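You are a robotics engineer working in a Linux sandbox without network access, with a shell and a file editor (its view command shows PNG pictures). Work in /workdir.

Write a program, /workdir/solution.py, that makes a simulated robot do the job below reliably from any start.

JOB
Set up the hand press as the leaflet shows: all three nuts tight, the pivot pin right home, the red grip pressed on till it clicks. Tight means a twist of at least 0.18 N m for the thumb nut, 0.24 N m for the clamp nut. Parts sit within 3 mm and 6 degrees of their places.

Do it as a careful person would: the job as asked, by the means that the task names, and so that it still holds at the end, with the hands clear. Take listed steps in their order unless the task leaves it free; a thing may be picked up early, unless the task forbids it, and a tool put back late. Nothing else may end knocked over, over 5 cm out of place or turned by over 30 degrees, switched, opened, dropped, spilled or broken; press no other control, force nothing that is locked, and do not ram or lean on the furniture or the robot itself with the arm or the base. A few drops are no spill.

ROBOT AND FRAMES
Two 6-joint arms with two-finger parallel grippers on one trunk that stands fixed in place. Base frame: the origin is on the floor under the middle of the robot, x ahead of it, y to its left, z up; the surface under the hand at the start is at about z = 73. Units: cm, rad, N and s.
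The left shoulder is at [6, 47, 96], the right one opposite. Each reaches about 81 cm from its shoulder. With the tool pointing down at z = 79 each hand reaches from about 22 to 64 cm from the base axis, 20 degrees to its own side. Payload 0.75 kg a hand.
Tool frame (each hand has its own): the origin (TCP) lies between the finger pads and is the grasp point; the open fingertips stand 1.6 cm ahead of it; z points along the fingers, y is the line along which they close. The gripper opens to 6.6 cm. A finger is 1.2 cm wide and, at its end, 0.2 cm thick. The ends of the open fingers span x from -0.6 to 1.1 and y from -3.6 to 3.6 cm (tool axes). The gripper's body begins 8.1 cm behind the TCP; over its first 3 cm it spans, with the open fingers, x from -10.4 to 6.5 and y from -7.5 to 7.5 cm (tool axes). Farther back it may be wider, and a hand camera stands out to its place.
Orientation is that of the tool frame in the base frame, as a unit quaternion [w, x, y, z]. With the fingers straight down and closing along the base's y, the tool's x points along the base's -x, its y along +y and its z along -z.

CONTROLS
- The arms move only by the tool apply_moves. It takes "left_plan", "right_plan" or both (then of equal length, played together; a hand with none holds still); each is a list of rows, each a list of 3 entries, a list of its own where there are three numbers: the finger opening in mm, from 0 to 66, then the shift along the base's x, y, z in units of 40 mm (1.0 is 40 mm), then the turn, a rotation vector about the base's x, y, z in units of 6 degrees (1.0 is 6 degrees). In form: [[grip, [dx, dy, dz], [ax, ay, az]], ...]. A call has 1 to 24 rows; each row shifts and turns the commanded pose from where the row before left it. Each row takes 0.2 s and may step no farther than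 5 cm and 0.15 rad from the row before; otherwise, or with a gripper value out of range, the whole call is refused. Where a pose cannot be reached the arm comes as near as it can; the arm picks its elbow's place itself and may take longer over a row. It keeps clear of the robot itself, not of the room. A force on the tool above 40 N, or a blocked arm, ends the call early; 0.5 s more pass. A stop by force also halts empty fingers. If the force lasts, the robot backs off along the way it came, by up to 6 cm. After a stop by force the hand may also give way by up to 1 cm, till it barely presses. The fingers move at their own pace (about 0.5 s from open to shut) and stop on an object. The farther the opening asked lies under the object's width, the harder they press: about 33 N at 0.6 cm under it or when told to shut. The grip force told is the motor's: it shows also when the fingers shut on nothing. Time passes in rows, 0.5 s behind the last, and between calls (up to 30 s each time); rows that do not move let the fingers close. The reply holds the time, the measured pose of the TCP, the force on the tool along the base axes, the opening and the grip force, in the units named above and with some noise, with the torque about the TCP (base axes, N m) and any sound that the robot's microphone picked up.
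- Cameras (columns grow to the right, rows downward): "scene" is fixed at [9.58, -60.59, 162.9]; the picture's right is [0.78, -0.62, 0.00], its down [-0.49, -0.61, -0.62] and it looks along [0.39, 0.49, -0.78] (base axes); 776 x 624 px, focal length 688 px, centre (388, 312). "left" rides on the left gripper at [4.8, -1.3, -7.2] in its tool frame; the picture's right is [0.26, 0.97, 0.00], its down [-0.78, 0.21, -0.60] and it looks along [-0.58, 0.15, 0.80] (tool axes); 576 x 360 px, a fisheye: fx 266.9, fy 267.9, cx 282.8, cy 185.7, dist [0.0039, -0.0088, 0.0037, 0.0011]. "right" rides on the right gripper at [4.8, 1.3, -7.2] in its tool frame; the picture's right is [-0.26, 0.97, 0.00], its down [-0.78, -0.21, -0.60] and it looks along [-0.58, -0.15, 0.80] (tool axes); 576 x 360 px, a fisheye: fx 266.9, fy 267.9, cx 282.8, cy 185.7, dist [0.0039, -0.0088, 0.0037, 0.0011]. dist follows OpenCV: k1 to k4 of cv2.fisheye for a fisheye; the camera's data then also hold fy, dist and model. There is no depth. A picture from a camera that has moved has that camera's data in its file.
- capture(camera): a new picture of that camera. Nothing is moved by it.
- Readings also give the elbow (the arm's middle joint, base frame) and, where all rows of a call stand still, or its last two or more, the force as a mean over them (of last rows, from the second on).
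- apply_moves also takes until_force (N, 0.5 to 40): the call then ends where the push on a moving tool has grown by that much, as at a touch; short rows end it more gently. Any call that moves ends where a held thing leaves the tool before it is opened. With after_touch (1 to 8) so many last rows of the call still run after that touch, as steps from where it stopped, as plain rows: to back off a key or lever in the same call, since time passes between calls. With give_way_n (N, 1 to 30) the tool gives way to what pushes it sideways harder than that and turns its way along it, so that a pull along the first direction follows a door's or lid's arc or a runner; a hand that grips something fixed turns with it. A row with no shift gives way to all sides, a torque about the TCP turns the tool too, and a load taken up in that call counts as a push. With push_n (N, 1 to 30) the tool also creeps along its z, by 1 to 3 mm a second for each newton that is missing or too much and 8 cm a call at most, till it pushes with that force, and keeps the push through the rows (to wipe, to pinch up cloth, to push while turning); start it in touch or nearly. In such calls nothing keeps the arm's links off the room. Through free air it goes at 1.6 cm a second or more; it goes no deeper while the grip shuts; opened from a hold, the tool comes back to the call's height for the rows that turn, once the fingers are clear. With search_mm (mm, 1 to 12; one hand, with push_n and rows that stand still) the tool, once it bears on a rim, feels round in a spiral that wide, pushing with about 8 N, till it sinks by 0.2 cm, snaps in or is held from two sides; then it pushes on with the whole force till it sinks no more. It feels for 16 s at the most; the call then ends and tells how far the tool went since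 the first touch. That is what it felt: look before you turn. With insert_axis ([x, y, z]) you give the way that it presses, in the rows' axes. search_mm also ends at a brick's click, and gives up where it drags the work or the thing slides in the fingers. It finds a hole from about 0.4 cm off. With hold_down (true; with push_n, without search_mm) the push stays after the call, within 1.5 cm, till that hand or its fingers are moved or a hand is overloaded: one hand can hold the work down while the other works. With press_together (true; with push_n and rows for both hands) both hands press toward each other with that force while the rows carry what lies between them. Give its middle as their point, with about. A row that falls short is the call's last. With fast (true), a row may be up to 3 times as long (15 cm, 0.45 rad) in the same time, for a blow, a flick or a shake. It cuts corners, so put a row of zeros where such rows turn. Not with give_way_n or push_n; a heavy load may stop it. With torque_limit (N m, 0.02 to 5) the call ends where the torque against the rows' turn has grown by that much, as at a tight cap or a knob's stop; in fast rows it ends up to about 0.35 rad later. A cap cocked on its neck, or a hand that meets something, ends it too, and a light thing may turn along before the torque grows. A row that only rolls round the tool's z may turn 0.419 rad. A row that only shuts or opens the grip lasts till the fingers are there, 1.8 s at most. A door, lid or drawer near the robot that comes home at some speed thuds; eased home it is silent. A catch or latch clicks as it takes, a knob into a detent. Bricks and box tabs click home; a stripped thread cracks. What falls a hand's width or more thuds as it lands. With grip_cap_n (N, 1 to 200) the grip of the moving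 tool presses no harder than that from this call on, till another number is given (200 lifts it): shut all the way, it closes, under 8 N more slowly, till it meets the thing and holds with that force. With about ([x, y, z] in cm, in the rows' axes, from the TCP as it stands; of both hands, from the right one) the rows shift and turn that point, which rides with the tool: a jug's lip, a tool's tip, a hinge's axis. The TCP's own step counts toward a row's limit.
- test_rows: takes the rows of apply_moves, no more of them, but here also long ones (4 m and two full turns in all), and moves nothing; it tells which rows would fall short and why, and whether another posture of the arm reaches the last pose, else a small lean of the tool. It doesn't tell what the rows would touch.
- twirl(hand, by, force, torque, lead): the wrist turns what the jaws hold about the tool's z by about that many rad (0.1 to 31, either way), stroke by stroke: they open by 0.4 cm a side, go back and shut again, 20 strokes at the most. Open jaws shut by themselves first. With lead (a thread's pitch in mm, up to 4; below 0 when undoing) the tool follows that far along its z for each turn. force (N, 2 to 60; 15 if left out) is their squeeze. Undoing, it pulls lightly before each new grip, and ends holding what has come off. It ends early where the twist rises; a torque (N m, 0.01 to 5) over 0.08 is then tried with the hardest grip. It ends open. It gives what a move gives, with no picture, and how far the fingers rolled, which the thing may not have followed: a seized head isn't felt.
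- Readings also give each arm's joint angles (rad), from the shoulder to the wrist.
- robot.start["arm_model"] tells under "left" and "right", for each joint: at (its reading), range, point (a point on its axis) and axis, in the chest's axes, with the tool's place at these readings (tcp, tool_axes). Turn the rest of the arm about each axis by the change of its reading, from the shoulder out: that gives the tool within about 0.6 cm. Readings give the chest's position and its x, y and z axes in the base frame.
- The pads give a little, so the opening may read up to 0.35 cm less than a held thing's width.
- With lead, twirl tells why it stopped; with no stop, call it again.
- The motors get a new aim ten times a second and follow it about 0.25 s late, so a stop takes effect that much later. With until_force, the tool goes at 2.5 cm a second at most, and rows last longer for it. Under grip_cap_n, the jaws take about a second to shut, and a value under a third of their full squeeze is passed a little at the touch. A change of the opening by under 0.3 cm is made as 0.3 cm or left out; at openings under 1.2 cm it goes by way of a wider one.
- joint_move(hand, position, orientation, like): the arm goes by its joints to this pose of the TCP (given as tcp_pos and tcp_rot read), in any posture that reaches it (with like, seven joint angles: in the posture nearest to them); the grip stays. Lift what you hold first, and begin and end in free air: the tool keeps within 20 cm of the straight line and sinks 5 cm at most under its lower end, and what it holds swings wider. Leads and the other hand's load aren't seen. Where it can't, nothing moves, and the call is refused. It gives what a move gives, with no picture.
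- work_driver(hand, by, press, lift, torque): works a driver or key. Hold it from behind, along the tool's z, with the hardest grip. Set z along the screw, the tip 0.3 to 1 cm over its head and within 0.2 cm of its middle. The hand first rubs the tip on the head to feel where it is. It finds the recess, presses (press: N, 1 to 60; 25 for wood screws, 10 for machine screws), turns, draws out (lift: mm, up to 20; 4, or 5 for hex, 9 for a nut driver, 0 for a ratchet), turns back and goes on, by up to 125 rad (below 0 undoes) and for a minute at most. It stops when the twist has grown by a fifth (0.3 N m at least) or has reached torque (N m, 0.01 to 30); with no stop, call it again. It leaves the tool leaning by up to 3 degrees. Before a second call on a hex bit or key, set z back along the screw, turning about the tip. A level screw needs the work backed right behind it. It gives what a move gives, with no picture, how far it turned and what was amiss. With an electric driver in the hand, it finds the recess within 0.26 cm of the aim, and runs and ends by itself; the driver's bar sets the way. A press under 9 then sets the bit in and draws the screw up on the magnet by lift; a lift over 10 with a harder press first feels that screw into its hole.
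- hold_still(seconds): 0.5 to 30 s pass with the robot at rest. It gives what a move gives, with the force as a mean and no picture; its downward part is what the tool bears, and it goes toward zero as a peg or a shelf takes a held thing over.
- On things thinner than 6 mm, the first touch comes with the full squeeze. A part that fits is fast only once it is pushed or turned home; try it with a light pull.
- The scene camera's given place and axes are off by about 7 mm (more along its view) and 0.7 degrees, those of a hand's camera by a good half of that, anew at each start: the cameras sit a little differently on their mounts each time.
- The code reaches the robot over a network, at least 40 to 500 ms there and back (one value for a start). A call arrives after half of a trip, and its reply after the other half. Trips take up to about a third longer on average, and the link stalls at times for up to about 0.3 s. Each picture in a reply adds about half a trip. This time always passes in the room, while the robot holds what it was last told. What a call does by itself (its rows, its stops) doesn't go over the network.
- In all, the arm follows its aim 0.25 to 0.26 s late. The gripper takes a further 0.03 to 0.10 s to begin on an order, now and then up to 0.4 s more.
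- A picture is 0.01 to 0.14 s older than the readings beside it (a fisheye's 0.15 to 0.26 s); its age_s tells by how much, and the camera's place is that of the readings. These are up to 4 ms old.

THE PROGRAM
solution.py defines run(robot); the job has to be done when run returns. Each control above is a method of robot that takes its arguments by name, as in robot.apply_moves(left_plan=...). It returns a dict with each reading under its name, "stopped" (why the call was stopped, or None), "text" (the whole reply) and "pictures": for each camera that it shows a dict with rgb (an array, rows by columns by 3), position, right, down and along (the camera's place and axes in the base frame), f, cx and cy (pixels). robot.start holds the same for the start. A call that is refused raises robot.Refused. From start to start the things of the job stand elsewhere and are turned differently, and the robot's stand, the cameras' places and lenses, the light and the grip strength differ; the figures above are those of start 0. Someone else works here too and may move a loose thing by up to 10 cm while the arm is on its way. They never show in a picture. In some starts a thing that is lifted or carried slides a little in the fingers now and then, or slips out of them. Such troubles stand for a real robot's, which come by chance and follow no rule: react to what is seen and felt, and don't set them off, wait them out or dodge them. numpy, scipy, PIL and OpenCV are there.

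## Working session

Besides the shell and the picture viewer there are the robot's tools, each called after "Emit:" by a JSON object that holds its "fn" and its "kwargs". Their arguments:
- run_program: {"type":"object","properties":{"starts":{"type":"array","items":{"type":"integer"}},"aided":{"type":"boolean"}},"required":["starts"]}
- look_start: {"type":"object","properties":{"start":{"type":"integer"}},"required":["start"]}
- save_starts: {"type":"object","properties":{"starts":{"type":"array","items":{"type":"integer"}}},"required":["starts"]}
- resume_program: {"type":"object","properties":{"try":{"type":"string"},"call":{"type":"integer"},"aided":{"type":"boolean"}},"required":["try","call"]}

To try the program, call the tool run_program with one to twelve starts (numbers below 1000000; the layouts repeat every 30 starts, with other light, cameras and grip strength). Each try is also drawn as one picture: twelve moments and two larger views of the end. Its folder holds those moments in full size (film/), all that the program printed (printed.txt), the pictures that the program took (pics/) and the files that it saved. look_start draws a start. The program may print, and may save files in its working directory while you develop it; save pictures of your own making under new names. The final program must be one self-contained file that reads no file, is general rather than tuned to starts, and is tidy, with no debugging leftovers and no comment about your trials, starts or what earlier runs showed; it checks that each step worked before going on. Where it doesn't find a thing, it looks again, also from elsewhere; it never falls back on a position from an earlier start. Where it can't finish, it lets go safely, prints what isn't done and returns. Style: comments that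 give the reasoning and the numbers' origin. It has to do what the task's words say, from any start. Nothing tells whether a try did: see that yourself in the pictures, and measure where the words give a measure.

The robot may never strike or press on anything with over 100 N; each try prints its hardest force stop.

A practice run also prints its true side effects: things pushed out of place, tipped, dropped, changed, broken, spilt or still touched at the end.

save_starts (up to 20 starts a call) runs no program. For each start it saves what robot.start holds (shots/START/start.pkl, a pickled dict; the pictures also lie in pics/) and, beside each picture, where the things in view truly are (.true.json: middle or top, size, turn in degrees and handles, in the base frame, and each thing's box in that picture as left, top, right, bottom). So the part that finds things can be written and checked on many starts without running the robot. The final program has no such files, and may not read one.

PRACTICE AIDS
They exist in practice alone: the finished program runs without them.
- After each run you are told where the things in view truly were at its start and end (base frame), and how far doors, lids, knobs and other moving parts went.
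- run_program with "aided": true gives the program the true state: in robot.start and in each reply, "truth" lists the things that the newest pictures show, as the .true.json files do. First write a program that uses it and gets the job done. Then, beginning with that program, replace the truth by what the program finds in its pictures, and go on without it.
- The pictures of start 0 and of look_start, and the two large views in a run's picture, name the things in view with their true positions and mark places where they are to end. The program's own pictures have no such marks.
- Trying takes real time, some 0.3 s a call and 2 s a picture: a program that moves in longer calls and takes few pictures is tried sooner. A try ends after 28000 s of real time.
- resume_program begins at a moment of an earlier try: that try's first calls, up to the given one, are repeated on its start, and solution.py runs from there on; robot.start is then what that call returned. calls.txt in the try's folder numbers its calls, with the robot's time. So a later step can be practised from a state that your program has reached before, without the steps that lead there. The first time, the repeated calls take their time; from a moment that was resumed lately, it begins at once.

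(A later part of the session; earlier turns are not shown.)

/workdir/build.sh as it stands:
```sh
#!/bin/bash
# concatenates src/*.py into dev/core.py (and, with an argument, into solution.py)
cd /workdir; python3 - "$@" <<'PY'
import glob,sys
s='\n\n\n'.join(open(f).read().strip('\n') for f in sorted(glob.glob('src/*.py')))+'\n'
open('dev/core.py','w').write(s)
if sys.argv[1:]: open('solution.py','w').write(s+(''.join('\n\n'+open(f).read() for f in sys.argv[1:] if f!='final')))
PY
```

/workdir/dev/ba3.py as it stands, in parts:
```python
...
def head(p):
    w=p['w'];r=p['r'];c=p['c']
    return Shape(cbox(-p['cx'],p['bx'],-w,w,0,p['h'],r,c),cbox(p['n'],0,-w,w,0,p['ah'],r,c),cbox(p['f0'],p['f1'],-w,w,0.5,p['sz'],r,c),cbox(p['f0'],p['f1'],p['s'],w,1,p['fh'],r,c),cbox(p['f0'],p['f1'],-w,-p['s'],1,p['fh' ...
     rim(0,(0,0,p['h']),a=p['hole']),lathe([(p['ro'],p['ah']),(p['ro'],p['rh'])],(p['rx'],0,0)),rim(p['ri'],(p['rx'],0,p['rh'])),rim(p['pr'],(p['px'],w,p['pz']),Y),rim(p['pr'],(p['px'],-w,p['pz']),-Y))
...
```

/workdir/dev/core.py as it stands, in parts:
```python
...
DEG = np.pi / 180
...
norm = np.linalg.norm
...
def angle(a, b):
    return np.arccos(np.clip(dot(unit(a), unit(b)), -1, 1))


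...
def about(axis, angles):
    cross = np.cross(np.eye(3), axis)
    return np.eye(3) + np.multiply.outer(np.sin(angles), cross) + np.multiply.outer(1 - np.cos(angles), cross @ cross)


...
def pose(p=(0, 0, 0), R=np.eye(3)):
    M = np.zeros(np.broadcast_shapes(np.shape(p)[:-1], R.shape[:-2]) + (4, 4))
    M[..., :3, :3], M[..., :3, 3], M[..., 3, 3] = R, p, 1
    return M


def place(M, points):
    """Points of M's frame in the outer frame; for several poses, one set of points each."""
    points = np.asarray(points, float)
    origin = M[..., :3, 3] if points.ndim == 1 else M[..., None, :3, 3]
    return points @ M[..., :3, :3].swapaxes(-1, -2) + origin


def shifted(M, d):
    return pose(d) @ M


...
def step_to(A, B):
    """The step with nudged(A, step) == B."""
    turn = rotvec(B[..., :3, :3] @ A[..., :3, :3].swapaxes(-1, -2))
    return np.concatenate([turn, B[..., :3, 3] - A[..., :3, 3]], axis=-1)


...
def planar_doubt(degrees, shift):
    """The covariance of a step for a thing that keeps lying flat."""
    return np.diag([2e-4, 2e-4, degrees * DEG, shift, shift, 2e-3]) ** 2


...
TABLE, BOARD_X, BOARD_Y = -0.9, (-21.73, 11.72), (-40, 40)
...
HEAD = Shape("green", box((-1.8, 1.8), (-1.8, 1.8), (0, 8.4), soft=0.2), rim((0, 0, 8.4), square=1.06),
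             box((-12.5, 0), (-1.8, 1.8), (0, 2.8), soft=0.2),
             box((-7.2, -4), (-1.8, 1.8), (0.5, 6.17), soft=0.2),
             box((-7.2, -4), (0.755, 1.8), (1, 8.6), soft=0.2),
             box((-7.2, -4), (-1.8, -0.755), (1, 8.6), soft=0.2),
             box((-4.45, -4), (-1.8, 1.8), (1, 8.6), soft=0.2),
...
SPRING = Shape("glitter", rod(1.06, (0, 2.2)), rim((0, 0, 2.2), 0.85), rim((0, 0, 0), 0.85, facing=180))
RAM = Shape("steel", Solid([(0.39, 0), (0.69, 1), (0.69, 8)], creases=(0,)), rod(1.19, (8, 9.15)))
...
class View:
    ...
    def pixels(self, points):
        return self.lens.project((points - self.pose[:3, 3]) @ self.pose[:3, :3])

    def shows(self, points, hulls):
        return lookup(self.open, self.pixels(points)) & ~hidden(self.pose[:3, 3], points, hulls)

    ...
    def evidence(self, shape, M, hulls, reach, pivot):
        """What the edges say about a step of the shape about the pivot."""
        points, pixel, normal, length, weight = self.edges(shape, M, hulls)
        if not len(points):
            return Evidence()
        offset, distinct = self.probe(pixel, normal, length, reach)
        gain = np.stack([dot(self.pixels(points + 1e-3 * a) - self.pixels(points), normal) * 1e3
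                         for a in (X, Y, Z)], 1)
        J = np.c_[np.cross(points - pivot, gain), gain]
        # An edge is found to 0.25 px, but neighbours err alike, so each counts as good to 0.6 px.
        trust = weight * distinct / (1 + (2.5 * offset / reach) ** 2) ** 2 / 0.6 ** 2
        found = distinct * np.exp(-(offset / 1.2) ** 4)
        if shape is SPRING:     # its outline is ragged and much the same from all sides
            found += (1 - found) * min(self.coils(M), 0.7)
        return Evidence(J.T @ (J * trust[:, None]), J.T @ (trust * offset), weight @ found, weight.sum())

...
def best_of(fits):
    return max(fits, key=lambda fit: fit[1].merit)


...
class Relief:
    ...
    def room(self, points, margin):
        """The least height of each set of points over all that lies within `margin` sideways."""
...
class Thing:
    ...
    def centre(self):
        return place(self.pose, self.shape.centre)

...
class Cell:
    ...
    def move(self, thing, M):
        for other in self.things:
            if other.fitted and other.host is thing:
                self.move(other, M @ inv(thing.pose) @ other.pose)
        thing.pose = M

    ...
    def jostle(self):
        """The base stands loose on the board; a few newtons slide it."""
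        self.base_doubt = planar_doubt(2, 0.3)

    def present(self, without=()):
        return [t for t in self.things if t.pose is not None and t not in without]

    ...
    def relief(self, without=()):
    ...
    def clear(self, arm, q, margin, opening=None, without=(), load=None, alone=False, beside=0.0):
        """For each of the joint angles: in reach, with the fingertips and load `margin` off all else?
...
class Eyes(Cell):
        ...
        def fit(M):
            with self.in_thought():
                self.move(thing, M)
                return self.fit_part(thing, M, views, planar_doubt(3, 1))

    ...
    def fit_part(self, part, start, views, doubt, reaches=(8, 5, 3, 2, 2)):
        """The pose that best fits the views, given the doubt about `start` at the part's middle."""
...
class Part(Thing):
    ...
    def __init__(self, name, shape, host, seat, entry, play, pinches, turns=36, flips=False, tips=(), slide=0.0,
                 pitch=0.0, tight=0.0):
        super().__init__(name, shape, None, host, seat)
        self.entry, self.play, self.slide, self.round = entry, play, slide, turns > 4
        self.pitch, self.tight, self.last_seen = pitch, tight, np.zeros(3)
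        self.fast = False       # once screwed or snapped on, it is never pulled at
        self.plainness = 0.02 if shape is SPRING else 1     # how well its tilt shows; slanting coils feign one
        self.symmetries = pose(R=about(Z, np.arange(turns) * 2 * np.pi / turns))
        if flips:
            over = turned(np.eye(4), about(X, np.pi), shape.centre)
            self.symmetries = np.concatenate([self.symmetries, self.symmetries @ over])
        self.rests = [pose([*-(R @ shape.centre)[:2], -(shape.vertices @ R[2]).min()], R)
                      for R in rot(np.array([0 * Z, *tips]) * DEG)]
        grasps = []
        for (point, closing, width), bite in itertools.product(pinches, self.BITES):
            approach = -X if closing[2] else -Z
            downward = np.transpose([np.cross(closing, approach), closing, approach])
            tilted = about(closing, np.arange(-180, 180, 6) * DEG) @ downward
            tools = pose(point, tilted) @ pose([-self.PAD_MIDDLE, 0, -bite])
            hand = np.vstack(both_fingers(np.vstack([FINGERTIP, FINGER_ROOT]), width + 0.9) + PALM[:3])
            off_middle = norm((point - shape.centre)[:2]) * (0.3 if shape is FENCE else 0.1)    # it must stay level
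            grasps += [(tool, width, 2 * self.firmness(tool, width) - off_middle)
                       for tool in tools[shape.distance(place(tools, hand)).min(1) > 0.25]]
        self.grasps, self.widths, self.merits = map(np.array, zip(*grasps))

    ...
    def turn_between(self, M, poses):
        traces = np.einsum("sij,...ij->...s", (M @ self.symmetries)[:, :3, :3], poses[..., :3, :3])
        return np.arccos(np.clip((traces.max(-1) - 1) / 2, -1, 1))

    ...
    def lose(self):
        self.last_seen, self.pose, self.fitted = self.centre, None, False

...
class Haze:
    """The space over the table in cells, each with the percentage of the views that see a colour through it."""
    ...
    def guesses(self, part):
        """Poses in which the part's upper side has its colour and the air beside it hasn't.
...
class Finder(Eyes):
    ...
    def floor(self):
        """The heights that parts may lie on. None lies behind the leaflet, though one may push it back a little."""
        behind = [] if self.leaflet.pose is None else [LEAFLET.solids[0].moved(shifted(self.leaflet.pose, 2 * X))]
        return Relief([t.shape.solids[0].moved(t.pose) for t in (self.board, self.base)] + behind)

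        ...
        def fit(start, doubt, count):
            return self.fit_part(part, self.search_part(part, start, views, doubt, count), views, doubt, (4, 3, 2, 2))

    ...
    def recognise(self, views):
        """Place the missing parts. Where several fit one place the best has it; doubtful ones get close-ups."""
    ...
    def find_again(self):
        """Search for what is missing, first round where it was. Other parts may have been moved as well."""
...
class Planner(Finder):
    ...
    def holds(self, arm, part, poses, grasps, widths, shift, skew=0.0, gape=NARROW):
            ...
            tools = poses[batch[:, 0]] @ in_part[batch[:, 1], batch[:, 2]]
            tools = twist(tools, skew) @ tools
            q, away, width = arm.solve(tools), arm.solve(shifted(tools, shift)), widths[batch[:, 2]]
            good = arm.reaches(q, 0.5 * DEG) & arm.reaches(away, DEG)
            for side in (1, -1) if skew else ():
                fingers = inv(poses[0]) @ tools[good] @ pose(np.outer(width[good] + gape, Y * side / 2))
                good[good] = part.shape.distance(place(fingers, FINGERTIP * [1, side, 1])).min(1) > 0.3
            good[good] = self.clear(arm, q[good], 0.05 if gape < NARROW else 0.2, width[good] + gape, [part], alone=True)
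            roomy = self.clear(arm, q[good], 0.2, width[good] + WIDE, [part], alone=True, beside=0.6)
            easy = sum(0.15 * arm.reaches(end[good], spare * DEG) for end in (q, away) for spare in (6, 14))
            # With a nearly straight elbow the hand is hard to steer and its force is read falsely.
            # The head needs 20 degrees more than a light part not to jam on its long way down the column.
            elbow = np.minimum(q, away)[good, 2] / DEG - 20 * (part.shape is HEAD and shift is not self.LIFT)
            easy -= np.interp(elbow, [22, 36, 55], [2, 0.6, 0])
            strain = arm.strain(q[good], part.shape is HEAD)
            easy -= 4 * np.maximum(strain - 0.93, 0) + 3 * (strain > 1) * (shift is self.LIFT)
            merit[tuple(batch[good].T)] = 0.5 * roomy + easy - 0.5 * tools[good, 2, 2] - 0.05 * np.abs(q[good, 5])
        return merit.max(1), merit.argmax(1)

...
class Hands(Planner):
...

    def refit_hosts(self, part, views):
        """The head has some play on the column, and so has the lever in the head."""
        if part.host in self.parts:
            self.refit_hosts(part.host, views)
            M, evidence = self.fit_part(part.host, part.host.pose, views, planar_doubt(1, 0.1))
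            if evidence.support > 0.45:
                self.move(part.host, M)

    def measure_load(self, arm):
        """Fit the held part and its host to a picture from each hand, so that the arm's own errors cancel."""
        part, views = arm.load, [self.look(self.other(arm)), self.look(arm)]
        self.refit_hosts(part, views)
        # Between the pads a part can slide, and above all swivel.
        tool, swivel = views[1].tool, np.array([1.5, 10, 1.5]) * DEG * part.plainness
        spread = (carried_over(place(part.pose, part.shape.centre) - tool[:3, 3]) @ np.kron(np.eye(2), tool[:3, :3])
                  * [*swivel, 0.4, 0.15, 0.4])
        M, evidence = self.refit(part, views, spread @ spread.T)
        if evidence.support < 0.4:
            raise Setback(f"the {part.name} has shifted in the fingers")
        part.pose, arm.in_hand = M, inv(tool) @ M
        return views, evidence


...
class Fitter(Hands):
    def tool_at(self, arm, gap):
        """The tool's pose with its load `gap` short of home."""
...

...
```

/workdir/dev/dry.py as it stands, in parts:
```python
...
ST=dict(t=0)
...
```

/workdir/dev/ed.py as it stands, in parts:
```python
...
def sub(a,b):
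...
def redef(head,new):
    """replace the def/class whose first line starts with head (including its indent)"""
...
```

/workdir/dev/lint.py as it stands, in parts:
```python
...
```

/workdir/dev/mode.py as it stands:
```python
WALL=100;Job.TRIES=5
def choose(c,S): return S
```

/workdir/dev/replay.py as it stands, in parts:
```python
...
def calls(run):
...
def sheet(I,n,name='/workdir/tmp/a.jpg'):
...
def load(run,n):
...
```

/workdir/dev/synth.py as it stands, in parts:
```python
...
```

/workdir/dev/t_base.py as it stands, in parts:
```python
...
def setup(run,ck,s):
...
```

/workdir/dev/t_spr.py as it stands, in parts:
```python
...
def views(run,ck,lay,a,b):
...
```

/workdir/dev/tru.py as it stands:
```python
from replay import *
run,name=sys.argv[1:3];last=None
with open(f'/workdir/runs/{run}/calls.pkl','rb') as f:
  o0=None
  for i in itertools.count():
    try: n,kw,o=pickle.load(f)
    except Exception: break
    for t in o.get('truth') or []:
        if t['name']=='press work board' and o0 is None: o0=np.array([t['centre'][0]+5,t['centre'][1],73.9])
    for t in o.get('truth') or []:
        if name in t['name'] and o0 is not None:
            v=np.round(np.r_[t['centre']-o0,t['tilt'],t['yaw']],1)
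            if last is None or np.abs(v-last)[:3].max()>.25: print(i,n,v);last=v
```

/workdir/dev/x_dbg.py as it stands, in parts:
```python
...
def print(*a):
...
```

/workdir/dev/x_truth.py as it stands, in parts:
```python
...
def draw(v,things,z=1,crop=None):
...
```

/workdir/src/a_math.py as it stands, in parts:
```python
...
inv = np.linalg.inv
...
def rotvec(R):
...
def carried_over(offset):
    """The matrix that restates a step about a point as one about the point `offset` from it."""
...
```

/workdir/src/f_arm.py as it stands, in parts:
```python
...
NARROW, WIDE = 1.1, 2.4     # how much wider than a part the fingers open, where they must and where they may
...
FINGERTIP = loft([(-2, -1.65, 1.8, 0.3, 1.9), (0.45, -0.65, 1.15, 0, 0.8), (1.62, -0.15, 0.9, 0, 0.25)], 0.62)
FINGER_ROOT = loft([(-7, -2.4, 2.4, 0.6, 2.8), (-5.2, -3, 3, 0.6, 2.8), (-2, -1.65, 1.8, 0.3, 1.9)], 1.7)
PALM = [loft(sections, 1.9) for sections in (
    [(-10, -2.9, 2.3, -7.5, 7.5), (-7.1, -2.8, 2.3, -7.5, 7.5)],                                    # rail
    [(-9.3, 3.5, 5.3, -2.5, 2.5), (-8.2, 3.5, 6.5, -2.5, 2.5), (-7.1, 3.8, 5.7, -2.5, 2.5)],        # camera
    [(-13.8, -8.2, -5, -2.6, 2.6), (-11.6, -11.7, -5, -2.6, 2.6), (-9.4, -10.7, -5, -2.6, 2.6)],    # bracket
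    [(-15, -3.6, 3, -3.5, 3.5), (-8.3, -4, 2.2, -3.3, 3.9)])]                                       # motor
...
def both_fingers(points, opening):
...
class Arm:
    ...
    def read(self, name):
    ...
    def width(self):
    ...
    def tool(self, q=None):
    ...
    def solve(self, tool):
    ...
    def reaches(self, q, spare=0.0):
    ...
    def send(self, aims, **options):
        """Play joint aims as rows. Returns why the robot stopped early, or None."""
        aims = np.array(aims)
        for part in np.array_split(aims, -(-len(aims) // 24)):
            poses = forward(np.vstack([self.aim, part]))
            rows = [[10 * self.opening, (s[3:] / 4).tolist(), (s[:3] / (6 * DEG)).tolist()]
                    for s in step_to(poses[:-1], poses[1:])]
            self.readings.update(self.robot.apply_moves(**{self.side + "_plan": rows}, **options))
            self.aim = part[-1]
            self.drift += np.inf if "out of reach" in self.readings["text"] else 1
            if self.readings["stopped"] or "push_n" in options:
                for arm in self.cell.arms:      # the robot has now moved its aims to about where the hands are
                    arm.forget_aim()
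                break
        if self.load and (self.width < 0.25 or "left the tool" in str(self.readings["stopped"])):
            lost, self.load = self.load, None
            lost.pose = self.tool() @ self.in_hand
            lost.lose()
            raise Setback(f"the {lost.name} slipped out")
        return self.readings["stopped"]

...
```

```bash
cd /workdir && cat > dev/t_again.py <<'E'
from t_spr import *
run,ck,lay,a,m,b,name=sys.argv[1:8]
c,P,V=views(run,int(ck),int(lay),int(a),int(b));p=P[name];p.lose();L=c.leaflet.pose
W=[v for v in V if v.i>int(m)]
c.survey=lambda area:[v for v in V if v.i<=int(m)]
c.close_ups=lambda *a:print('close') or [W.pop(0) for _ in range(min(2,len(W)))]
_l=c.locate
def locate(part,starts,views):
    M,e=_l(part,starts,views);print('  ',len(starts),place(M,p.shape.centre),M[:3,2],'%.2f of %.0f'%(e.found/(e.expected+8),e.expected));return M,e
c.locate=locate;c.find_again();print(step_to(L,c.leaflet.pose)*K6,p.pose is not None and p.centre)
if len(sys.argv)>8:
    at=np.array(eval(sys.argv[8]));p.pose=eval(sys.argv[9]);p.pose,e=c.fit_part(p,p.pose,V,planar_doubt(3,.2));print(p.centre,e.support,[round(c.fit_part(p,p.pose,[v],1e-8*np.eye(6),(2,))[1].support,2) for v in V])
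    W=sorted([v for v in V if v.shows(at[None],[]).all()],key=lambda v:norm(v.pose[:3,3]-at))[:4]
    sheet([cv2.resize(cv2.getRectSubPix(im,(160,120),tuple((v.pixels(at)*im.shape[1]/576).tolist())),None,fx=2,fy=2) for k in (0,1) for v in W for im in [cv2.resize(draw(v,c.present()),(576,360)) if k else v.rgb[...,::-1].copy()]],4)
E
./py t_again.py 043_start133 1648 13 1653 1660 1676 ram "[16.2,-36.7,.1]" "pose([16.2,-36.7,TABLE],about(Z,.13))@p.rests[1]"
```

```text
   2 [  2.86 -23.72   0.95] [-0.99 -0.12  0.07] 0.54 of 27
   2 [ 16.41 -36.71   0.05] [0.99 0.13 0.07] 0.58 of 148
close
   2 [ 16.42 -36.68   0.05] [0.99 0.12 0.07] 0.56 of 148
[-0.01  0.    0.13  7.03  0.31  0.  ] [ 16.42 -36.68   0.05]
[ 16.35 -36.75   0.05] 0.5971748316297866 [np.float64(0.63), np.float64(0.48), np.float64(0.63), 0.0, np.float64(0.55), np.float64(0.53), 0.0, np.float64(0.49), np.float64(0.6)]
```

View /workdir/tmp/a.jpg

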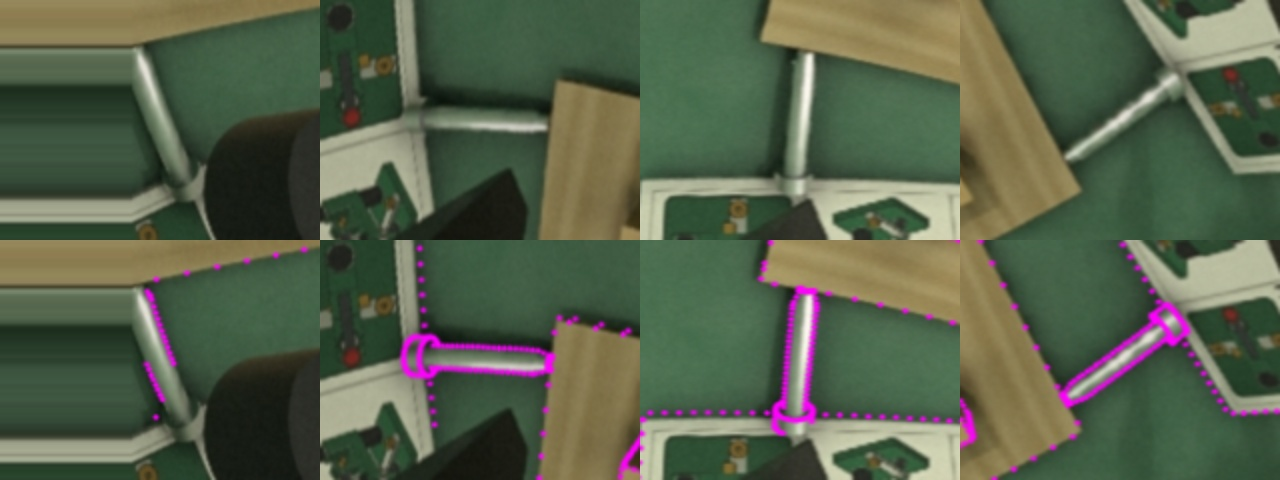

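```bash
cd /workdir && cat > tmp/e5.py <<'E'
from ed import *
sub('''        if shape is SPRING:     # its outline is ragged''','''        if shape is RAM:        # its sides mirror their background, so an eighth of its outline never shows
            found /= 0.87
        if shape is SPRING:     # its outline is ragged''')
E
PYTHONPATH=dev python3 tmp/e5.py && ./build.sh && cat > dev/t_ram.py <<'E'
from dry import *
from t_base import setup
c,P=setup('043_start133',1648,13);p=P['ram'];c.leaflet.pose=shifted(c.leaflet.pose,.7*X);ST.update(t=0,o=[],c='')
p.pose=pose([16.3,-36.7,TABLE],about(Z,.13))@p.rests[1]
_p=Hands.plan
def plan(c,p,*a,**k):
    r=_p(c,p,*a,**k);print(r.arm.side,r.width,r.end[:3,3],[angle((M@r.grasp)[:3,2],-Z)/DEG for M in(r.start,r.end)]);return r
Hands.plan=plan
c.fit(p);print(ST['c'],time.process_time())
E
(./py t_ram.py & ./py t_find.py 31 35 36 37 2>&1 | tail; wait)
```

```text
right 1.38 [-18.    -4.56   0.63] [np.float64(27.999999999999993), np.float64(27.999999999999993)]
left 2.38 [-5.55 -0.03  4.4 ] [np.float64(44.00000000000003), np.float64(42.352044212732)]
rL 12.171862696
31 cpu 32.1 0
35 cpu 88.8 7
36 cpu 35.6 3 | pivot pin d1.2 [-15.3 -28.7   0.6] tilt 84 
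37 cpu 41.6 4
```

```bash
cd /workdir && cat > dev/t_pin.py <<'E'
from t_find import *
import core
s=int(sys.argv[1]);c,P,V,T=setup(s);V=[v for v in V if v.support>.55][:18];F=pickle.load(open(f'/workdir/tmp/f{s}.pkl','rb'))
for t in c.things: t.pose=F[t.name]
p=P['pivot pin'];p.pose=None;haze=Haze(V,c.present([c.board]),c.floor);print(T['pivot pin'][0]['p'])
_f=c.fit_part
def f(*a,**k):
    M,e=_f(*a,**k);print('   ',place(M,p.shape.centre),M[:3,2],'%.2f %.0f m%.1f room %.2f'%(e.support,e.expected,e.merit,c.floor.room(place(M,p.shape.points),0)));return M,e
for k in range(4):
    if k==3: c.fit_part=f
    starts=haze.guesses(p)[0][:3];M,e=c.locate(p,starts,V);print(len(starts),place(M,p.shape.centre),'%.2f'%e.support)
E
./py t_pin.py 36
```

```text
[-16.  -28.6   1.6]
1 [-18.34 -30.65   2.75] 0.38
1 [-18.35 -30.67   2.75] 0.38
1 [-17.24 -30.73   2.64] 0.60
    [-15.82 -28.69   1.38] [ 0.15  0.96 -0.24] 0.44 25 m4.4 room -0.04
    [-15.8  -28.64   1.39] [-0.05 -1.    0.05] 0.74 29 m14.4 room 0.75
    [-15.37 -28.62   0.79] [0.03 1.   0.  ] 0.38 21 m2.5 room 0.01
    [-15.37 -28.6    0.79] [-0. -1. -0.] 0.71 22 m10.4 room 0.00
    [-15.37 -28.6    0.79] [-0. -1.  0.] 0.71 22 m10.4 room 0.01
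    [-15.78 -28.6    1.38] [-0.01 -1.   -0.  ] 0.74 27 m13.5 room 0.59
2 [-15.8  -28.64   1.39] 0.74
```

```bash
cd /workdir && cat > dev/t_find2.py <<'E'
from t_spr import *
import re
for run in sys.argv[1:]:
    d='/workdir/runs/'+run;s=int(run.split('start')[1]);ck=sorted(int(f.split('ck')[-1][:-4]) for f in glob.glob(d+'/ck*.pkl'))[1]
    n=int(re.search(r'(\d+) survey',open(d+'/log.txt').read())[1])
    c,P,V=views(run,ck,s%30,14,ck);old={p.name:p.pose for p in c.parts};t0=time.process_time()
    for p in c.parts: p.pose=None
    W=[v for v in V if v.i>n];CU=[]
    def cu(sh,M):
        CU.append(1);w=[v for v in W if norm(v.pose[:3,3]-M[:3,3])<33 and v.shows(place(M,sh.points),[]).mean()>.8][:2]
        for v in w: W.remove(v)
        return w
    c.close_ups=cu;c.recognise([v for v in V if v.i<=n]);out=[]
    for p in c.parts:
        D=lambda:min(norm(p.centre-place(M,p.shape.centre))+p.turn_between(M,p.pose) for k,M in old.items() if P[k].shape is p.shape)
        if p.pose is None or D()>.3: out.append('| %s %s '%(p.name,'MISSING' if p.pose is None else 'd%.1f %s tilt %.0f'%(D(),p.centre.round(1),angle(p.pose[:3,2],Z)/DEG)))
    print(s,'cpu %.0f'%(time.process_time()-t0),len(CU),*out,flush=True)
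E
(./py t_find2.py 043_start{120,121,122,123,126,128} & ./py t_find2.py 043_start{129,132,133,135,142,145}; wait)
```

```text
129 cpu 26 0
120 cpu 32 0
132 cpu 26 0 | pivot pin d0.3 [-16.  -28.6   1.4] tilt 84 
121 cpu 29 0
133 cpu 49 2
122 cpu 43 2
135 cpu 27 1
123 cpu 35 1
142 cpu 39 2 | die d2.5 [-23.8   8.1   0.4] tilt 90 
145 cpu 29 1
126 cpu 67 5
128 cpu 34 1
```

```bash
cd /workdir && ./dry 8 9 15 25 28 13 18 11 2>&1 | cut -c1-300
```

```text
8 t1398 cpu103 column  drag[ -0. -10.] spacer:r drag[0. 0.] 53s|l15|r8|r22|r8|r8|head lR 10s|r17|r8
9 t1315 cpu78 column  17s|spacer l(12,1.4)L 14s|l22|l8|r20|r8|l8|head lL 10s|l14|l7
25 t1500 cpu215 column  fence:l drag[-7. -3.] spring:l drag[0. 0.] 155s|spacer lL 19s|l22|l8|r20|r8|l8|l14|l7
28 t1280 cpu55 column  11s|spacer l(-12,1.4)L 15s|l22|l8|r20|r8|l8|l14|l7
15 t1333 cpu138 column  drag[-0.  5.] spring:r(-24,2.2) drag[0. 0.] 92s|l22|l8|r22|r8|l8|l17|l8
13 t1280 cpu63 column  16s|spacer l(-12,1.4)L 17s|l22|l8|r20|r8|l8|l14|l7
18 t1245 cpu57 column  12s|spacer lL 12s|l22|l8|r21|r8|l8|l12|l7
11 t1232 cpu62 column  18s|l22|l8|r21|r8|l8|l14|l8
```

```bash
cd /workdir && ./st 043 'fit spring' | cut -c1-130 | head -90; ./st 043 'pivot pin' 135 | cut -c1-130
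```

```text
## 120  fit spring t 2554
1497 plan   right final 2.12 tilts [6.0 6.5]
1520 meas .84 [.1 -.2 .1 0 -.3 .6]
1532 feed 12 [.0 .2 0 -.7 .4 .1] J3 59 F [3.9 2.8 3.2]
1534 meas .88 [0 .1 .0 .1 .1 .6]
1542 exam .91 [-.5 .9 .0] T[.0 .1 .1] t0 base [-.2 -.1 .6]
## 122  fit spring t 3019
1435 plan   right final 2.12 tilts [.0 .6]
1461 meas .81 [0 .0 .1 .4 -.2 -.8]
!!! 1461 the spring sits askew in the fingers. fit>enter>line_up
1476 feed 10 [-.1 .4 .0 1.6 .3 3.3] J3 122 F [-5.8 -1.8 14.9]
1483 plan   right final 2.12 tilts [6.0 6.5]
1503 meas .80 [-.1 -.2 .1 -1.6 -.6 2.9]
1510 feed 7 [-.3 .4 -.1 .3 .1 -.4] J3 72 F [-3.8 -4.9 2.5]
1512 meas .84 [-.1 0 .1 -2.1 0 3.4]
1522 meas .79 [0 .1 .1 4.0 .9 -6.0]
1533 feed 11 [-.2 .3 -.2 -.6 1.3 .4] J3 72 F [.8 .9 5.1]
1535 meas .85 [-.1 0 .1 -.9 -.4 1.9]
1543 exam .89 [-.4 .8 .0] T[.0 -.1 .1] t0 base [-.1 .7 1.4]
## 128  fit spring t 2833
1621 plan   left final 2.12 tilts [42.0 41.8]
1644 meas .81 [-.1 .2 0 -2.8 -.3 5.0]
1666 feed 22 [-.7 -.1 -.5 .1 .1 3.3] J3 69 F [-7.5 7.7 7.6]
1668 meas .84 [.1 0 .1 3.7 -.3 -6.0]
1676 meas .84 [-.1 .1 0 -4.8 1.0 9.2]
1688 feed 12 [-.3 -.3 .3 1.4 -1.3 1.8] J3 70 F [-1.3 2.0 8.0]
1690 meas .89 [0 .3 0 1.8 -.2 -3.3]
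1698 meas .80 [-.1 .3 -.1 .1 0 .2]
1709 feed 11 [-.3 -.3 .1 .9 -1.5 2.6] J3 70 F [5.6 -9.0 8.4]
1711 meas .85 [0 -.1 0 .3 -.1 -.3]
1725 feed 14 [-.3 -.4 .3 .6 .5 2.6] J3 70 F [-9.6 12.7 12.5]
   TEXT 1726 went [.09, -.31, -.49]: it sank
1728 meas .84 [.2 .0 -.1 .2 -1.2 0]
1740 exam .81 [2.4 .2 .0] T[-.2 .0 -.2] t0 base [-7.2 -4.4 -11.6]
!!! 1740 the spring isn't right home. fit
1745 exam .84 [-.6 .4 .0] T[-.2 .0 .1] t0 base [-7.1 -4.5 -11.7]
## 129  fit spring t 2708
1400 plan   right final 2.12 tilts [42.0 42.7]
1428 feed 25 [.0 0 .1 .2 -.4 -.6] J3 52 F [-7.3 -7.3 4.8]
1436 meas .83 [-.1 -.1 0 -.2 -.1 .5]
1446 feed 10 [-.6 .0 -.5 .6 -.4 .6] J3 77 F [-6.2 -8.9 3.0]
1448 meas .83 [.1 0 .0 .1 0 -.2]
1452 feed 2 [-.2 -.1 -.7 .9 1.0 3.0] J3 77 F [-5.9 -7.2 9.9]
1459 exam .85 [.1 .5 .0] T[.1 .0 .1] t0 base [-.2 -.4 -.7]
## 132  fit spring t 2917
1750 plan   right final 2.12 tilts [42.0 42.2]
1772 meas .76 [.1 -.1 .2 -1.1 .4 1.0]
1779 feed 7 [-.6 .6 .1 -.7 -.7 .4] J3 69 F [-7.6 -7.6 1.2]
1781 meas .85 [.1 .1 .2 .0 0 .8]
1790 exam .89 [.0 .4 .0] T[.0 0 .0] t0 base [-.7 1.4 .9]
## 133  fit spring t 2981
1527 plan   right final 2.12 tilts [30.0 30.8]
1551 meas .82 [0 .0 .1 -.6 -.8 -.3]
1586 feed 35 [.4 -.3 -.2 -1.7 -.8 6.0] J3 68 F [-3.1 -8.6 9.0]
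1588 meas .82 [-.1 -.3 .0 0 -.2 -.1]
1606 feed 18 [.3 .1 .9 -.2 .6 5.4] J3 67 F [3.6 10.9 17.1]
   TEXT 1607 went [-.1, .1, -.07]
1609 meas .84 [-.1 -.1 0 -.9 -.5 1.5]
1622 meas .85 [-.1 -.1 0 1.0 .8 -2.7]
1636 feed 14 [.4 -.5 .1 .2 1.3 1.1] J3 66 F [2.9 8.2 9.1]
1638 meas .88 [0 0 .2 2.1 .5 1.1]
1648 exam .91 [.2 .4 .0] T[.1 .1 .1] t0 base [-1.9 -6.4 -5.2]
## 135  fit spring t 2334
1272 plan   right final 2.12 tilts [36.0 54.4]
1297 meas .86 [-.1 .0 0 -1.0 0 -.4]
1302 feed 5 [-.5 .5 .2 -.1 -.1 .1] J3 76 F [-3.9 -10.3 2.8]
1304 meas .91 [-.1 .0 -.1 .2 0 -.5]
1309 feed 4 [.0 0 -.1 1.8 1.4 2.0] J3 75 F [-5.6 -6.3 7.5]
1316 exam .90 [-.4 1.1 .0] T[.1 .1 .1] t0 base [-2.0 3.2 3.5]
## 142  fit spring t 3665
1943 plan   right final 2.12 tilts [24.0 23.9]
1967 meas .81 [-.1 .0 .0 .6 .1 .3]
1980 feed 13 [-.1 .1 .0 .6 .5 .4] J3 57 F [4.5 5.0 3.5]
1982 meas .88 [-.1 -.1 0 1.7 .0 1.3]
1989 exam .92 [.2 .3 .0] T[.0 -.1 .1] t0 base [-.8 -.5 -1.2]
## 145  fit spring t 2741
1541 plan   left final 2.12 tilts [18.0 18.4]
1563 meas .84 [.1 .3 .1 -1.2 .3 .2]
1570 feed 7 [.3 .1 .3 -.1 .7 -.2] J3 58 F [-1.1 2.5 3.9]
1572 meas .80 [0 .1 .0 2.6 -.6 -3.2]
1581 meas .84 [0 .2 .1 -2.6 .5 3.3]
1591 feed 10 [.5 0 .1 -.7 -.3 .5] J3 58 F [-5.8 7.1 2.5]
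1593 meas .84 [0 .1 .0 1.2 -.5 -1.6]
1596 feed 2 [.2 -.2 .0 .5 -1.2 3.3] J3 58 F [2.0 -2.1 11.4]
1603 exam .81 [.5 .7 .0] T[.1 -.1 .0] t0 base [.7 -5.3 -12.9]
## 135  fit pivot pin t 2578
1413 plan   right final 1.58 tilts [24.0 29.9]
1435 meas .68 [.9 6.7 -1.4 2.6 -1.9 -3.7]
!!! 1435 the pivot pin sits askew in the fingers. fit>enter>line_up
1449 feed 9 [-.1 -.1 -.2 1.5 1.4 2.3] J3 105 F [-9.7 -5.9 12.6]
1455 plan   right final 1.58 tilts [18.0 23.9]
1476 meas .76 [-2.2 -3.5 2.6 -2.0 2.9 2.2]
1483 feed 7 [-.6 .1 -.2 .5 .1 -1.1] J3 70 F [-12.7 -11.2 -1.5]
1485 meas .71 [-.1 -3.4 -.9 -1.7 -.5 2.1]
1493 feed 7 [-1.3 .4 .0 1.3 -2.2 -1.3] J3 57 F [-21.6 -25.3 .1]
1500 exam .84 [.3 .8 1.2] T[.0 -.1 -.1] t90 base [-2.1 3.5 3.8]
```

```bash
cd /workdir && grep -n 'SPRING =' -A2 src/d_parts.py; ./sheet 3 runs/043_start128/s1644_spring.jpg runs/043_start128/s1668_spring.jpg runs/043_start128/s1676_spring.jpg runs/043_start133/s1551_spring.jpg runs/043_start133/s1588_spring.jpg runs/043_start133/s1609_spring.jpg; ./py tru.py 043_start133 'return spring' | tail -32 | awk 'NR%2==0' | tr -s ' ' | tr '\n' ';' | sed 's/apply_moves//g'
```

```text
40:SPRING = Shape("glitter", rod(1.06, (0, 2.2)), rim((0, 0, 2.2), 0.85), rim((0, 0, 0), 0.85, facing=180))
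41-RAM = Shape("steel", Solid([(0.39, 0), (0.69, 1), (0.69, 8)], creases=(0,)), rod(1.19, (8, 9.15)))
42-LEVER = Shape("dark", box((-4.48, 4.52), (-0.68, 0.68), (0, 1.98)),
1546  [ 9.1 -14.4 3. 1. -177. ];1548  [ -5.7 -0.4 12.7 1. -172. ];1610  [ -6.2 -1.7 13.4 10. -171. ];1614  [ -6.3 -3.3 18.9 13. -171. ];1618  [ -6.1 -0.4 12.9 7. -176. ];1629  [ -5.7 0. 11.6 7. -176. ];
```

View /workdir/tmp/a.jpg

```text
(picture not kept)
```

```bash
cd /workdir && grep -n 'def carried_over' -A6 src/a_math.py; grep -n 'def planar_doubt' -A4 src/a_math.py; grep -n 'def turned' -A4 src/a_math.py; cat > dev/t_host.py <<'E'
from t_base import *
import re
for run in sys.argv[2:]:
    run='043_start'+run;name=sys.argv[1];L=open(f'/workdir/runs/{run}/log.txt').read();m=re.search(r'CHECKPOINT (\d+)\n===== fit '+name+r'(.*?)CHECKPOINT',L,re.S)
    if not m: continue
    ck=int(m[1]);N=[int(x) for x in re.findall(r'(\d+) measured',m[2].split('!!!')[0])];c,P=setup(run,ck,int(run[9:])%30);p=P[name];out=[];caps=[];arm=None
    for i,(n,kw,o) in enumerate(calls(run)):
        for t in o.get('truth') or []:
            if t['name']=='press head': T=t
        if i>N[-1]: break
        if n!='capture': c.readings.update(o)
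        else: caps=caps[-1:]+[o]
        if i>ck and arm is None and 'grip_cap_n' in kw:
            arm=c.arms['right_plan' in kw];arm.load=p;arm.in_hand=inv(arm.tool())@p.pose;arm.in_hand[1,3]-=place(arm.in_hand,p.shape.centre)[1]*p.round;H0=arm.in_hand
        if i in N:
            c.robot.capture=lambda camera:caps.pop(0)
            if i>N[0]: c.jostle()
            c.measure_load(arm)
            out.append('yaw %.1f (%.0f) hand %s'%(rotvec(P['head'].pose[:3,:3])[2]/DEG,(T['yaw']+45)%90-45,((place(arm.in_hand-H0,p.shape.centre))*10).round(1)))
    print(run[9:],' | '.join(out),flush=True)
E
(./py t_host.py spring 120 122 128 129 132 & ./py t_host.py spring 133 135 142 145; wait)
cat > tmp/e6.py <<'E'
from ed import *
redef('    def refit_hosts(','''    def refit_hosts(self, part, views):
        """The head can swing by 3 degrees on the column, and the lever has some play in the head."""
        host = part.host
        if host in self.parts:
            self.refit_hosts(host, views)
            swing = carried_over(host.centre - host.pose[:3, 3])[:, 2] * DEG
            starts = [host.pose @ pose(R=about(Z, yaw * DEG)) for yaw in ((0, 1.5, -1.5, 3, -3) if host.shape is HEAD else [0])]
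            M, evidence = best_of(self.fit_part(host, M, views, planar_doubt(1, 0.1) + np.outer(swing, swing)) for M in starts)
            if evidence.support > 0.45:
                self.move(host, M)
''')
sub('''        tool, swivel = views[1].tool, np.array([1.5, 10, 1.5]) * DEG * part.plainness
        spread = (carried_over(place(part.pose, part.shape.centre) - tool[:3, 3]) @ np.kron(np.eye(2), tool[:3, :3])
                  * [*swivel, 0.4, 0.15, 0.4])
''','''        tool, play = views[1].tool, np.array([1.5 * DEG, 10 * DEG, 1.5 * DEG, 0.35, 0.1, 0.35]) * part.plainness
        spread = carried_over(part.centre - tool[:3, 3]) @ np.kron(np.eye(2), tool[:3, :3]) * (play + np.repeat([0, 0.05], 3))
''')
sub('''# how well its tilt shows; slanting coils feign one''','''# how well its pose shows; coils are alike, and feign a tilt''')
E
PYTHONPATH=dev python3 tmp/e6.py && ./build.sh; echo; (./py t_host.py spring 120 122 128 129 132 & ./py t_host.py spring 133 135 142 145; wait)
```

```text
89:def carried_over(offset):
90-    """The matrix that restates a step about a point as one about the point `offset` from it."""
91-    return np.block([[np.eye(3), np.zeros((3, 3))], [np.cross(offset, np.eye(3)), np.eye(3)]])
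92-
93-
94-def planar_doubt(degrees, shift):
95-    """The covariance of a step for a thing that keeps lying flat."""
94:def planar_doubt(degrees, shift):
95-    """The covariance of a step for a thing that keeps lying flat."""
96-    return np.diag([2e-4, 2e-4, degrees * DEG, shift, shift, 2e-3]) ** 2
97-
98-
70:def turned(M, R, pivot):
71-    return pose(pivot - R @ pivot, R) @ M
72-
73-
74-def nudged(M, step):
120 yaw -0.5 (-1) hand [-0.1 -0.3  0.5] | yaw -0.3 (-1) hand [-0.  -0.3  1.3]
133 yaw -1.7 (-4) hand [-0.3 -0.8 -0.2] | yaw -1.6 (-4) hand [-0.3 -0.9 -0.1] | yaw -1.9 (-4) hand [-1.2 -1.4  1.4] | yaw -2.4 (-4) hand [-0.4 -0.8 -1. ] | yaw -3.0 (-4) hand [ 2.9 -0.  -0.5]
122 yaw -0.3 (0) hand [ 0.6 -0.1 -0.8]
135 yaw -1.8 (-2) hand [ 0.7  0.9 -0.5] | yaw -1.6 (-2) hand [1.  1.2 0.1]
142 yaw -0.6 (-1) hand [ 1.  -0.   0.2] | yaw -0.8 (-1) hand [2.9 0.1 1.3]
128 yaw -5.6 (-8) hand [-1.9 -0.4  4.3] | yaw -7.1 (-8) hand [ 1.5 -0.3 -1. ] | yaw -7.6 (-8) hand [-3.4  1.4  7.5] | yaw -7.6 (-8) hand [-3.1  0.9  6.8] | yaw -7.6 (-8) hand [-3.3  0.9  7.3] | yaw -7.7 (-8) hand [-1.1 -0.1  2.9] | yaw -7.7 (-8) hand [-2.   0.6  4.2]
129 yaw -0.7 (-1) hand [-0.2 -0.1  0.5] | yaw -0.7 (-1) hand [-0.1 -0.1  0.3]
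145 yaw 0.2 (0) hand [-0.7  0.4 -0. ] | yaw -0.0 (0) hand [-0.4  0.2  0.6] | yaw 0.1 (0) hand [-0.8  0.2  0.1] | yaw 0.7 (0) hand [-0.2  0.1 -0.3]
132 yaw -1.0 (-1) hand [-0.3  0.4 -0.4] | yaw -0.9 (-1) hand [-2.1  0.9  1.8]

120 yaw -0.5 (-1) hand [-0.1 -0.8  1.1] | yaw -0.3 (-1) hand [-0.1 -0.5  1.4]
133 yaw -3.9 (-4) hand [ 0.3 -0.6  0.6] | yaw -3.9 (-4) hand [ 0.2 -0.9  1. ] | yaw -3.8 (-4) hand [ 1.1 -0.5  1.2] | yaw -4.0 (-4) hand [ 1.4 -0.6  1.7] | yaw -3.3 (-4) hand [ 2.  -0.7  1.5]
122 yaw -0.3 (0) hand [ 0.4 -0.2 -0.5]
135 yaw -1.8 (-2) hand [ 0.5  0.6 -0.1] | yaw -1.6 (-2) hand [1.3 1.1 0.8]
142 yaw -0.6 (-1) hand [ 1.  -0.   0.2] | yaw -0.8 (-1) hand [ 1.4 -0.1  0.6]
145 yaw -1.0 (0) hand [-0.7  0.3  0. ] | yaw -0.6 (0) hand [ 0.3 -0.2 -0.4] | yaw 0.1 (0) hand [-0.7  0.2  0. ] | yaw 0.2 (0) hand [-0.2  0.1 -0.3]
128 yaw -8.0 (-8) hand [ 0.1 -0.2  0.1] | yaw -7.9 (-8) hand [ 1.2 -0.3 -0.7] | yaw -7.6 (-8) hand [ 1.4 -0.1 -0.8] | yaw -7.6 (-8) hand [ 1.   0.1 -0.3] | yaw -7.7 (-8) hand [ 0.9  0.3 -0.3] | yaw -7.8 (-8) hand [ 0.9  0.2 -0.5] | yaw -7.7 (-8) hand [ 0.9 -0.  -0.2]
129 yaw -0.7 (-1) hand [-0.2 -0.1  0.4] | yaw -0.7 (-1) hand [-0.  -0.2  0.3]
132 yaw -1.0 (-1) hand [-0.4  0.4  0.2] | yaw -0.9 (-1) hand [-1.7  0.9  1.4]
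```

```bash
cd /workdir && cat >> dev/t_host.py <<'E'
    q=arm.solve(c.tool_at(arm,[p.slide,p.standoff]));print(q/DEG,c.clear(arm,q,0,arm.width+NARROW,[p],alone=True),arm.reaches(q,-DEG),arm.width)
    R=c.relief([p]);print([R.room(place(arm.tool(q[0]),b),.2).round(2) for b in both_fingers(FINGERTIP,arm.width+NARROW)+both_fingers(FINGER_ROOT,arm.width+NARROW)+PALM])
E
(./py t_host.py spring 122 & ./py t_host.py 'pivot pin' 135; wait)
```

```text
122 yaw -0.3 (0) hand [ 0.4 -0.2 -0.5]
[[47.6  39.47 67.68  2.49 72.32 89.3 ]
 [47.59 38.5  66.45  2.49 74.52 89.3 ]] [False False] [ True  True] 2.08
[np.float64(-2.89), np.float64(0.02), np.float64(-1.67), np.float64(4.14), np.float64(3.43), np.float64(17.45), np.float64(5.72), np.float64(4.63), np.float64(13.76)]
135 yaw -2.5 (-2) hand [ 1.2 -0.4 -0.8]
[[  63.52   46.93   95.08 -130.98   63.73 -117.56]
 [  60.47   42.    107.4  -136.52   67.59 -110.38]] [False  True] [ True  True] 1.45
[np.float64(-0.1), np.float64(-3.17), np.float64(11.78), np.float64(7.03), np.float64(5.19), np.float64(12.18), np.float64(12.06), np.float64(11.16), np.float64(11.13)]
```

```bash
cd /workdir && cat > tmp/e7.py <<'E'
from ed import *
sub('''            roomy = self.clear(arm, q[good], 0.2, width[good] + WIDE, [part], alone=True, beside=0.6)
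''','''            roomy = sum(0.4 * self.clear(arm, q[good], 0.2, width[good] + more, [part], alone=True, beside=0.6)
                        for more in (gape, WIDE))
''')
sub('''= 0.5 * roomy + easy''','''= roomy + easy''')
E
PYTHONPATH=dev python3 tmp/e7.py && ./build.sh && ./dry 1 3 5 6 7 16 21 24 2>&1 | cut -c1-300
```

```text
6 t1392 cpu60 column  20s|spacer lR 6s|l14|l7|r10|r8|l7|head lR 7s|r7|r5
1 t1276 cpu69 column  25s|fence L(0,0.5) 1s|l22|l8|r21|r8|l8|head lL 11s|l13|l7
7 t1220 cpu63 column  21s|fence r(24,2.2)R 5s|l22|l8|r22|r8|l8|r17|r8
3 t1361 cpu64 column  17s|spacer lR 15s|l14|l7|r19|r8|l7|head lR 7s|r7|r5
16 t1320 cpu47 column  15s|l14|l7|r11|r8|l7|head lR 6s|r7|r5
5 t1378 cpu95 column  ram:r 21s|spacer lL 25s|l22|l8|r19|r8|l8|head lL 17s|l14|l8
21 t1233 cpu68 column  16s|l21|l8|r22|r8|l8|head lR 16s|r14|r7
24 t1355 cpu98 column  21s|spacer l(-12,1.4)L 24s|l22|l8|r20|r8|l8|head lL 16s|l14|l7
```

```bash
cd /workdir; sed -i 's/WALL=100;Job.TRIES=5/WALL=115;Job.TRIES=6/' dev/mode.py; cat dev/mode.py; ./dbg && ./py lint.py | tail -n +5; df -h /workdir | tail -1; du -sh runs
```

```text
WALL=115;Job.TRIES=6
def choose(c,S): return S
undefined choose 2476
/dev/vda        252G  7.3G   74G   9% /
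5.6G	runs
```

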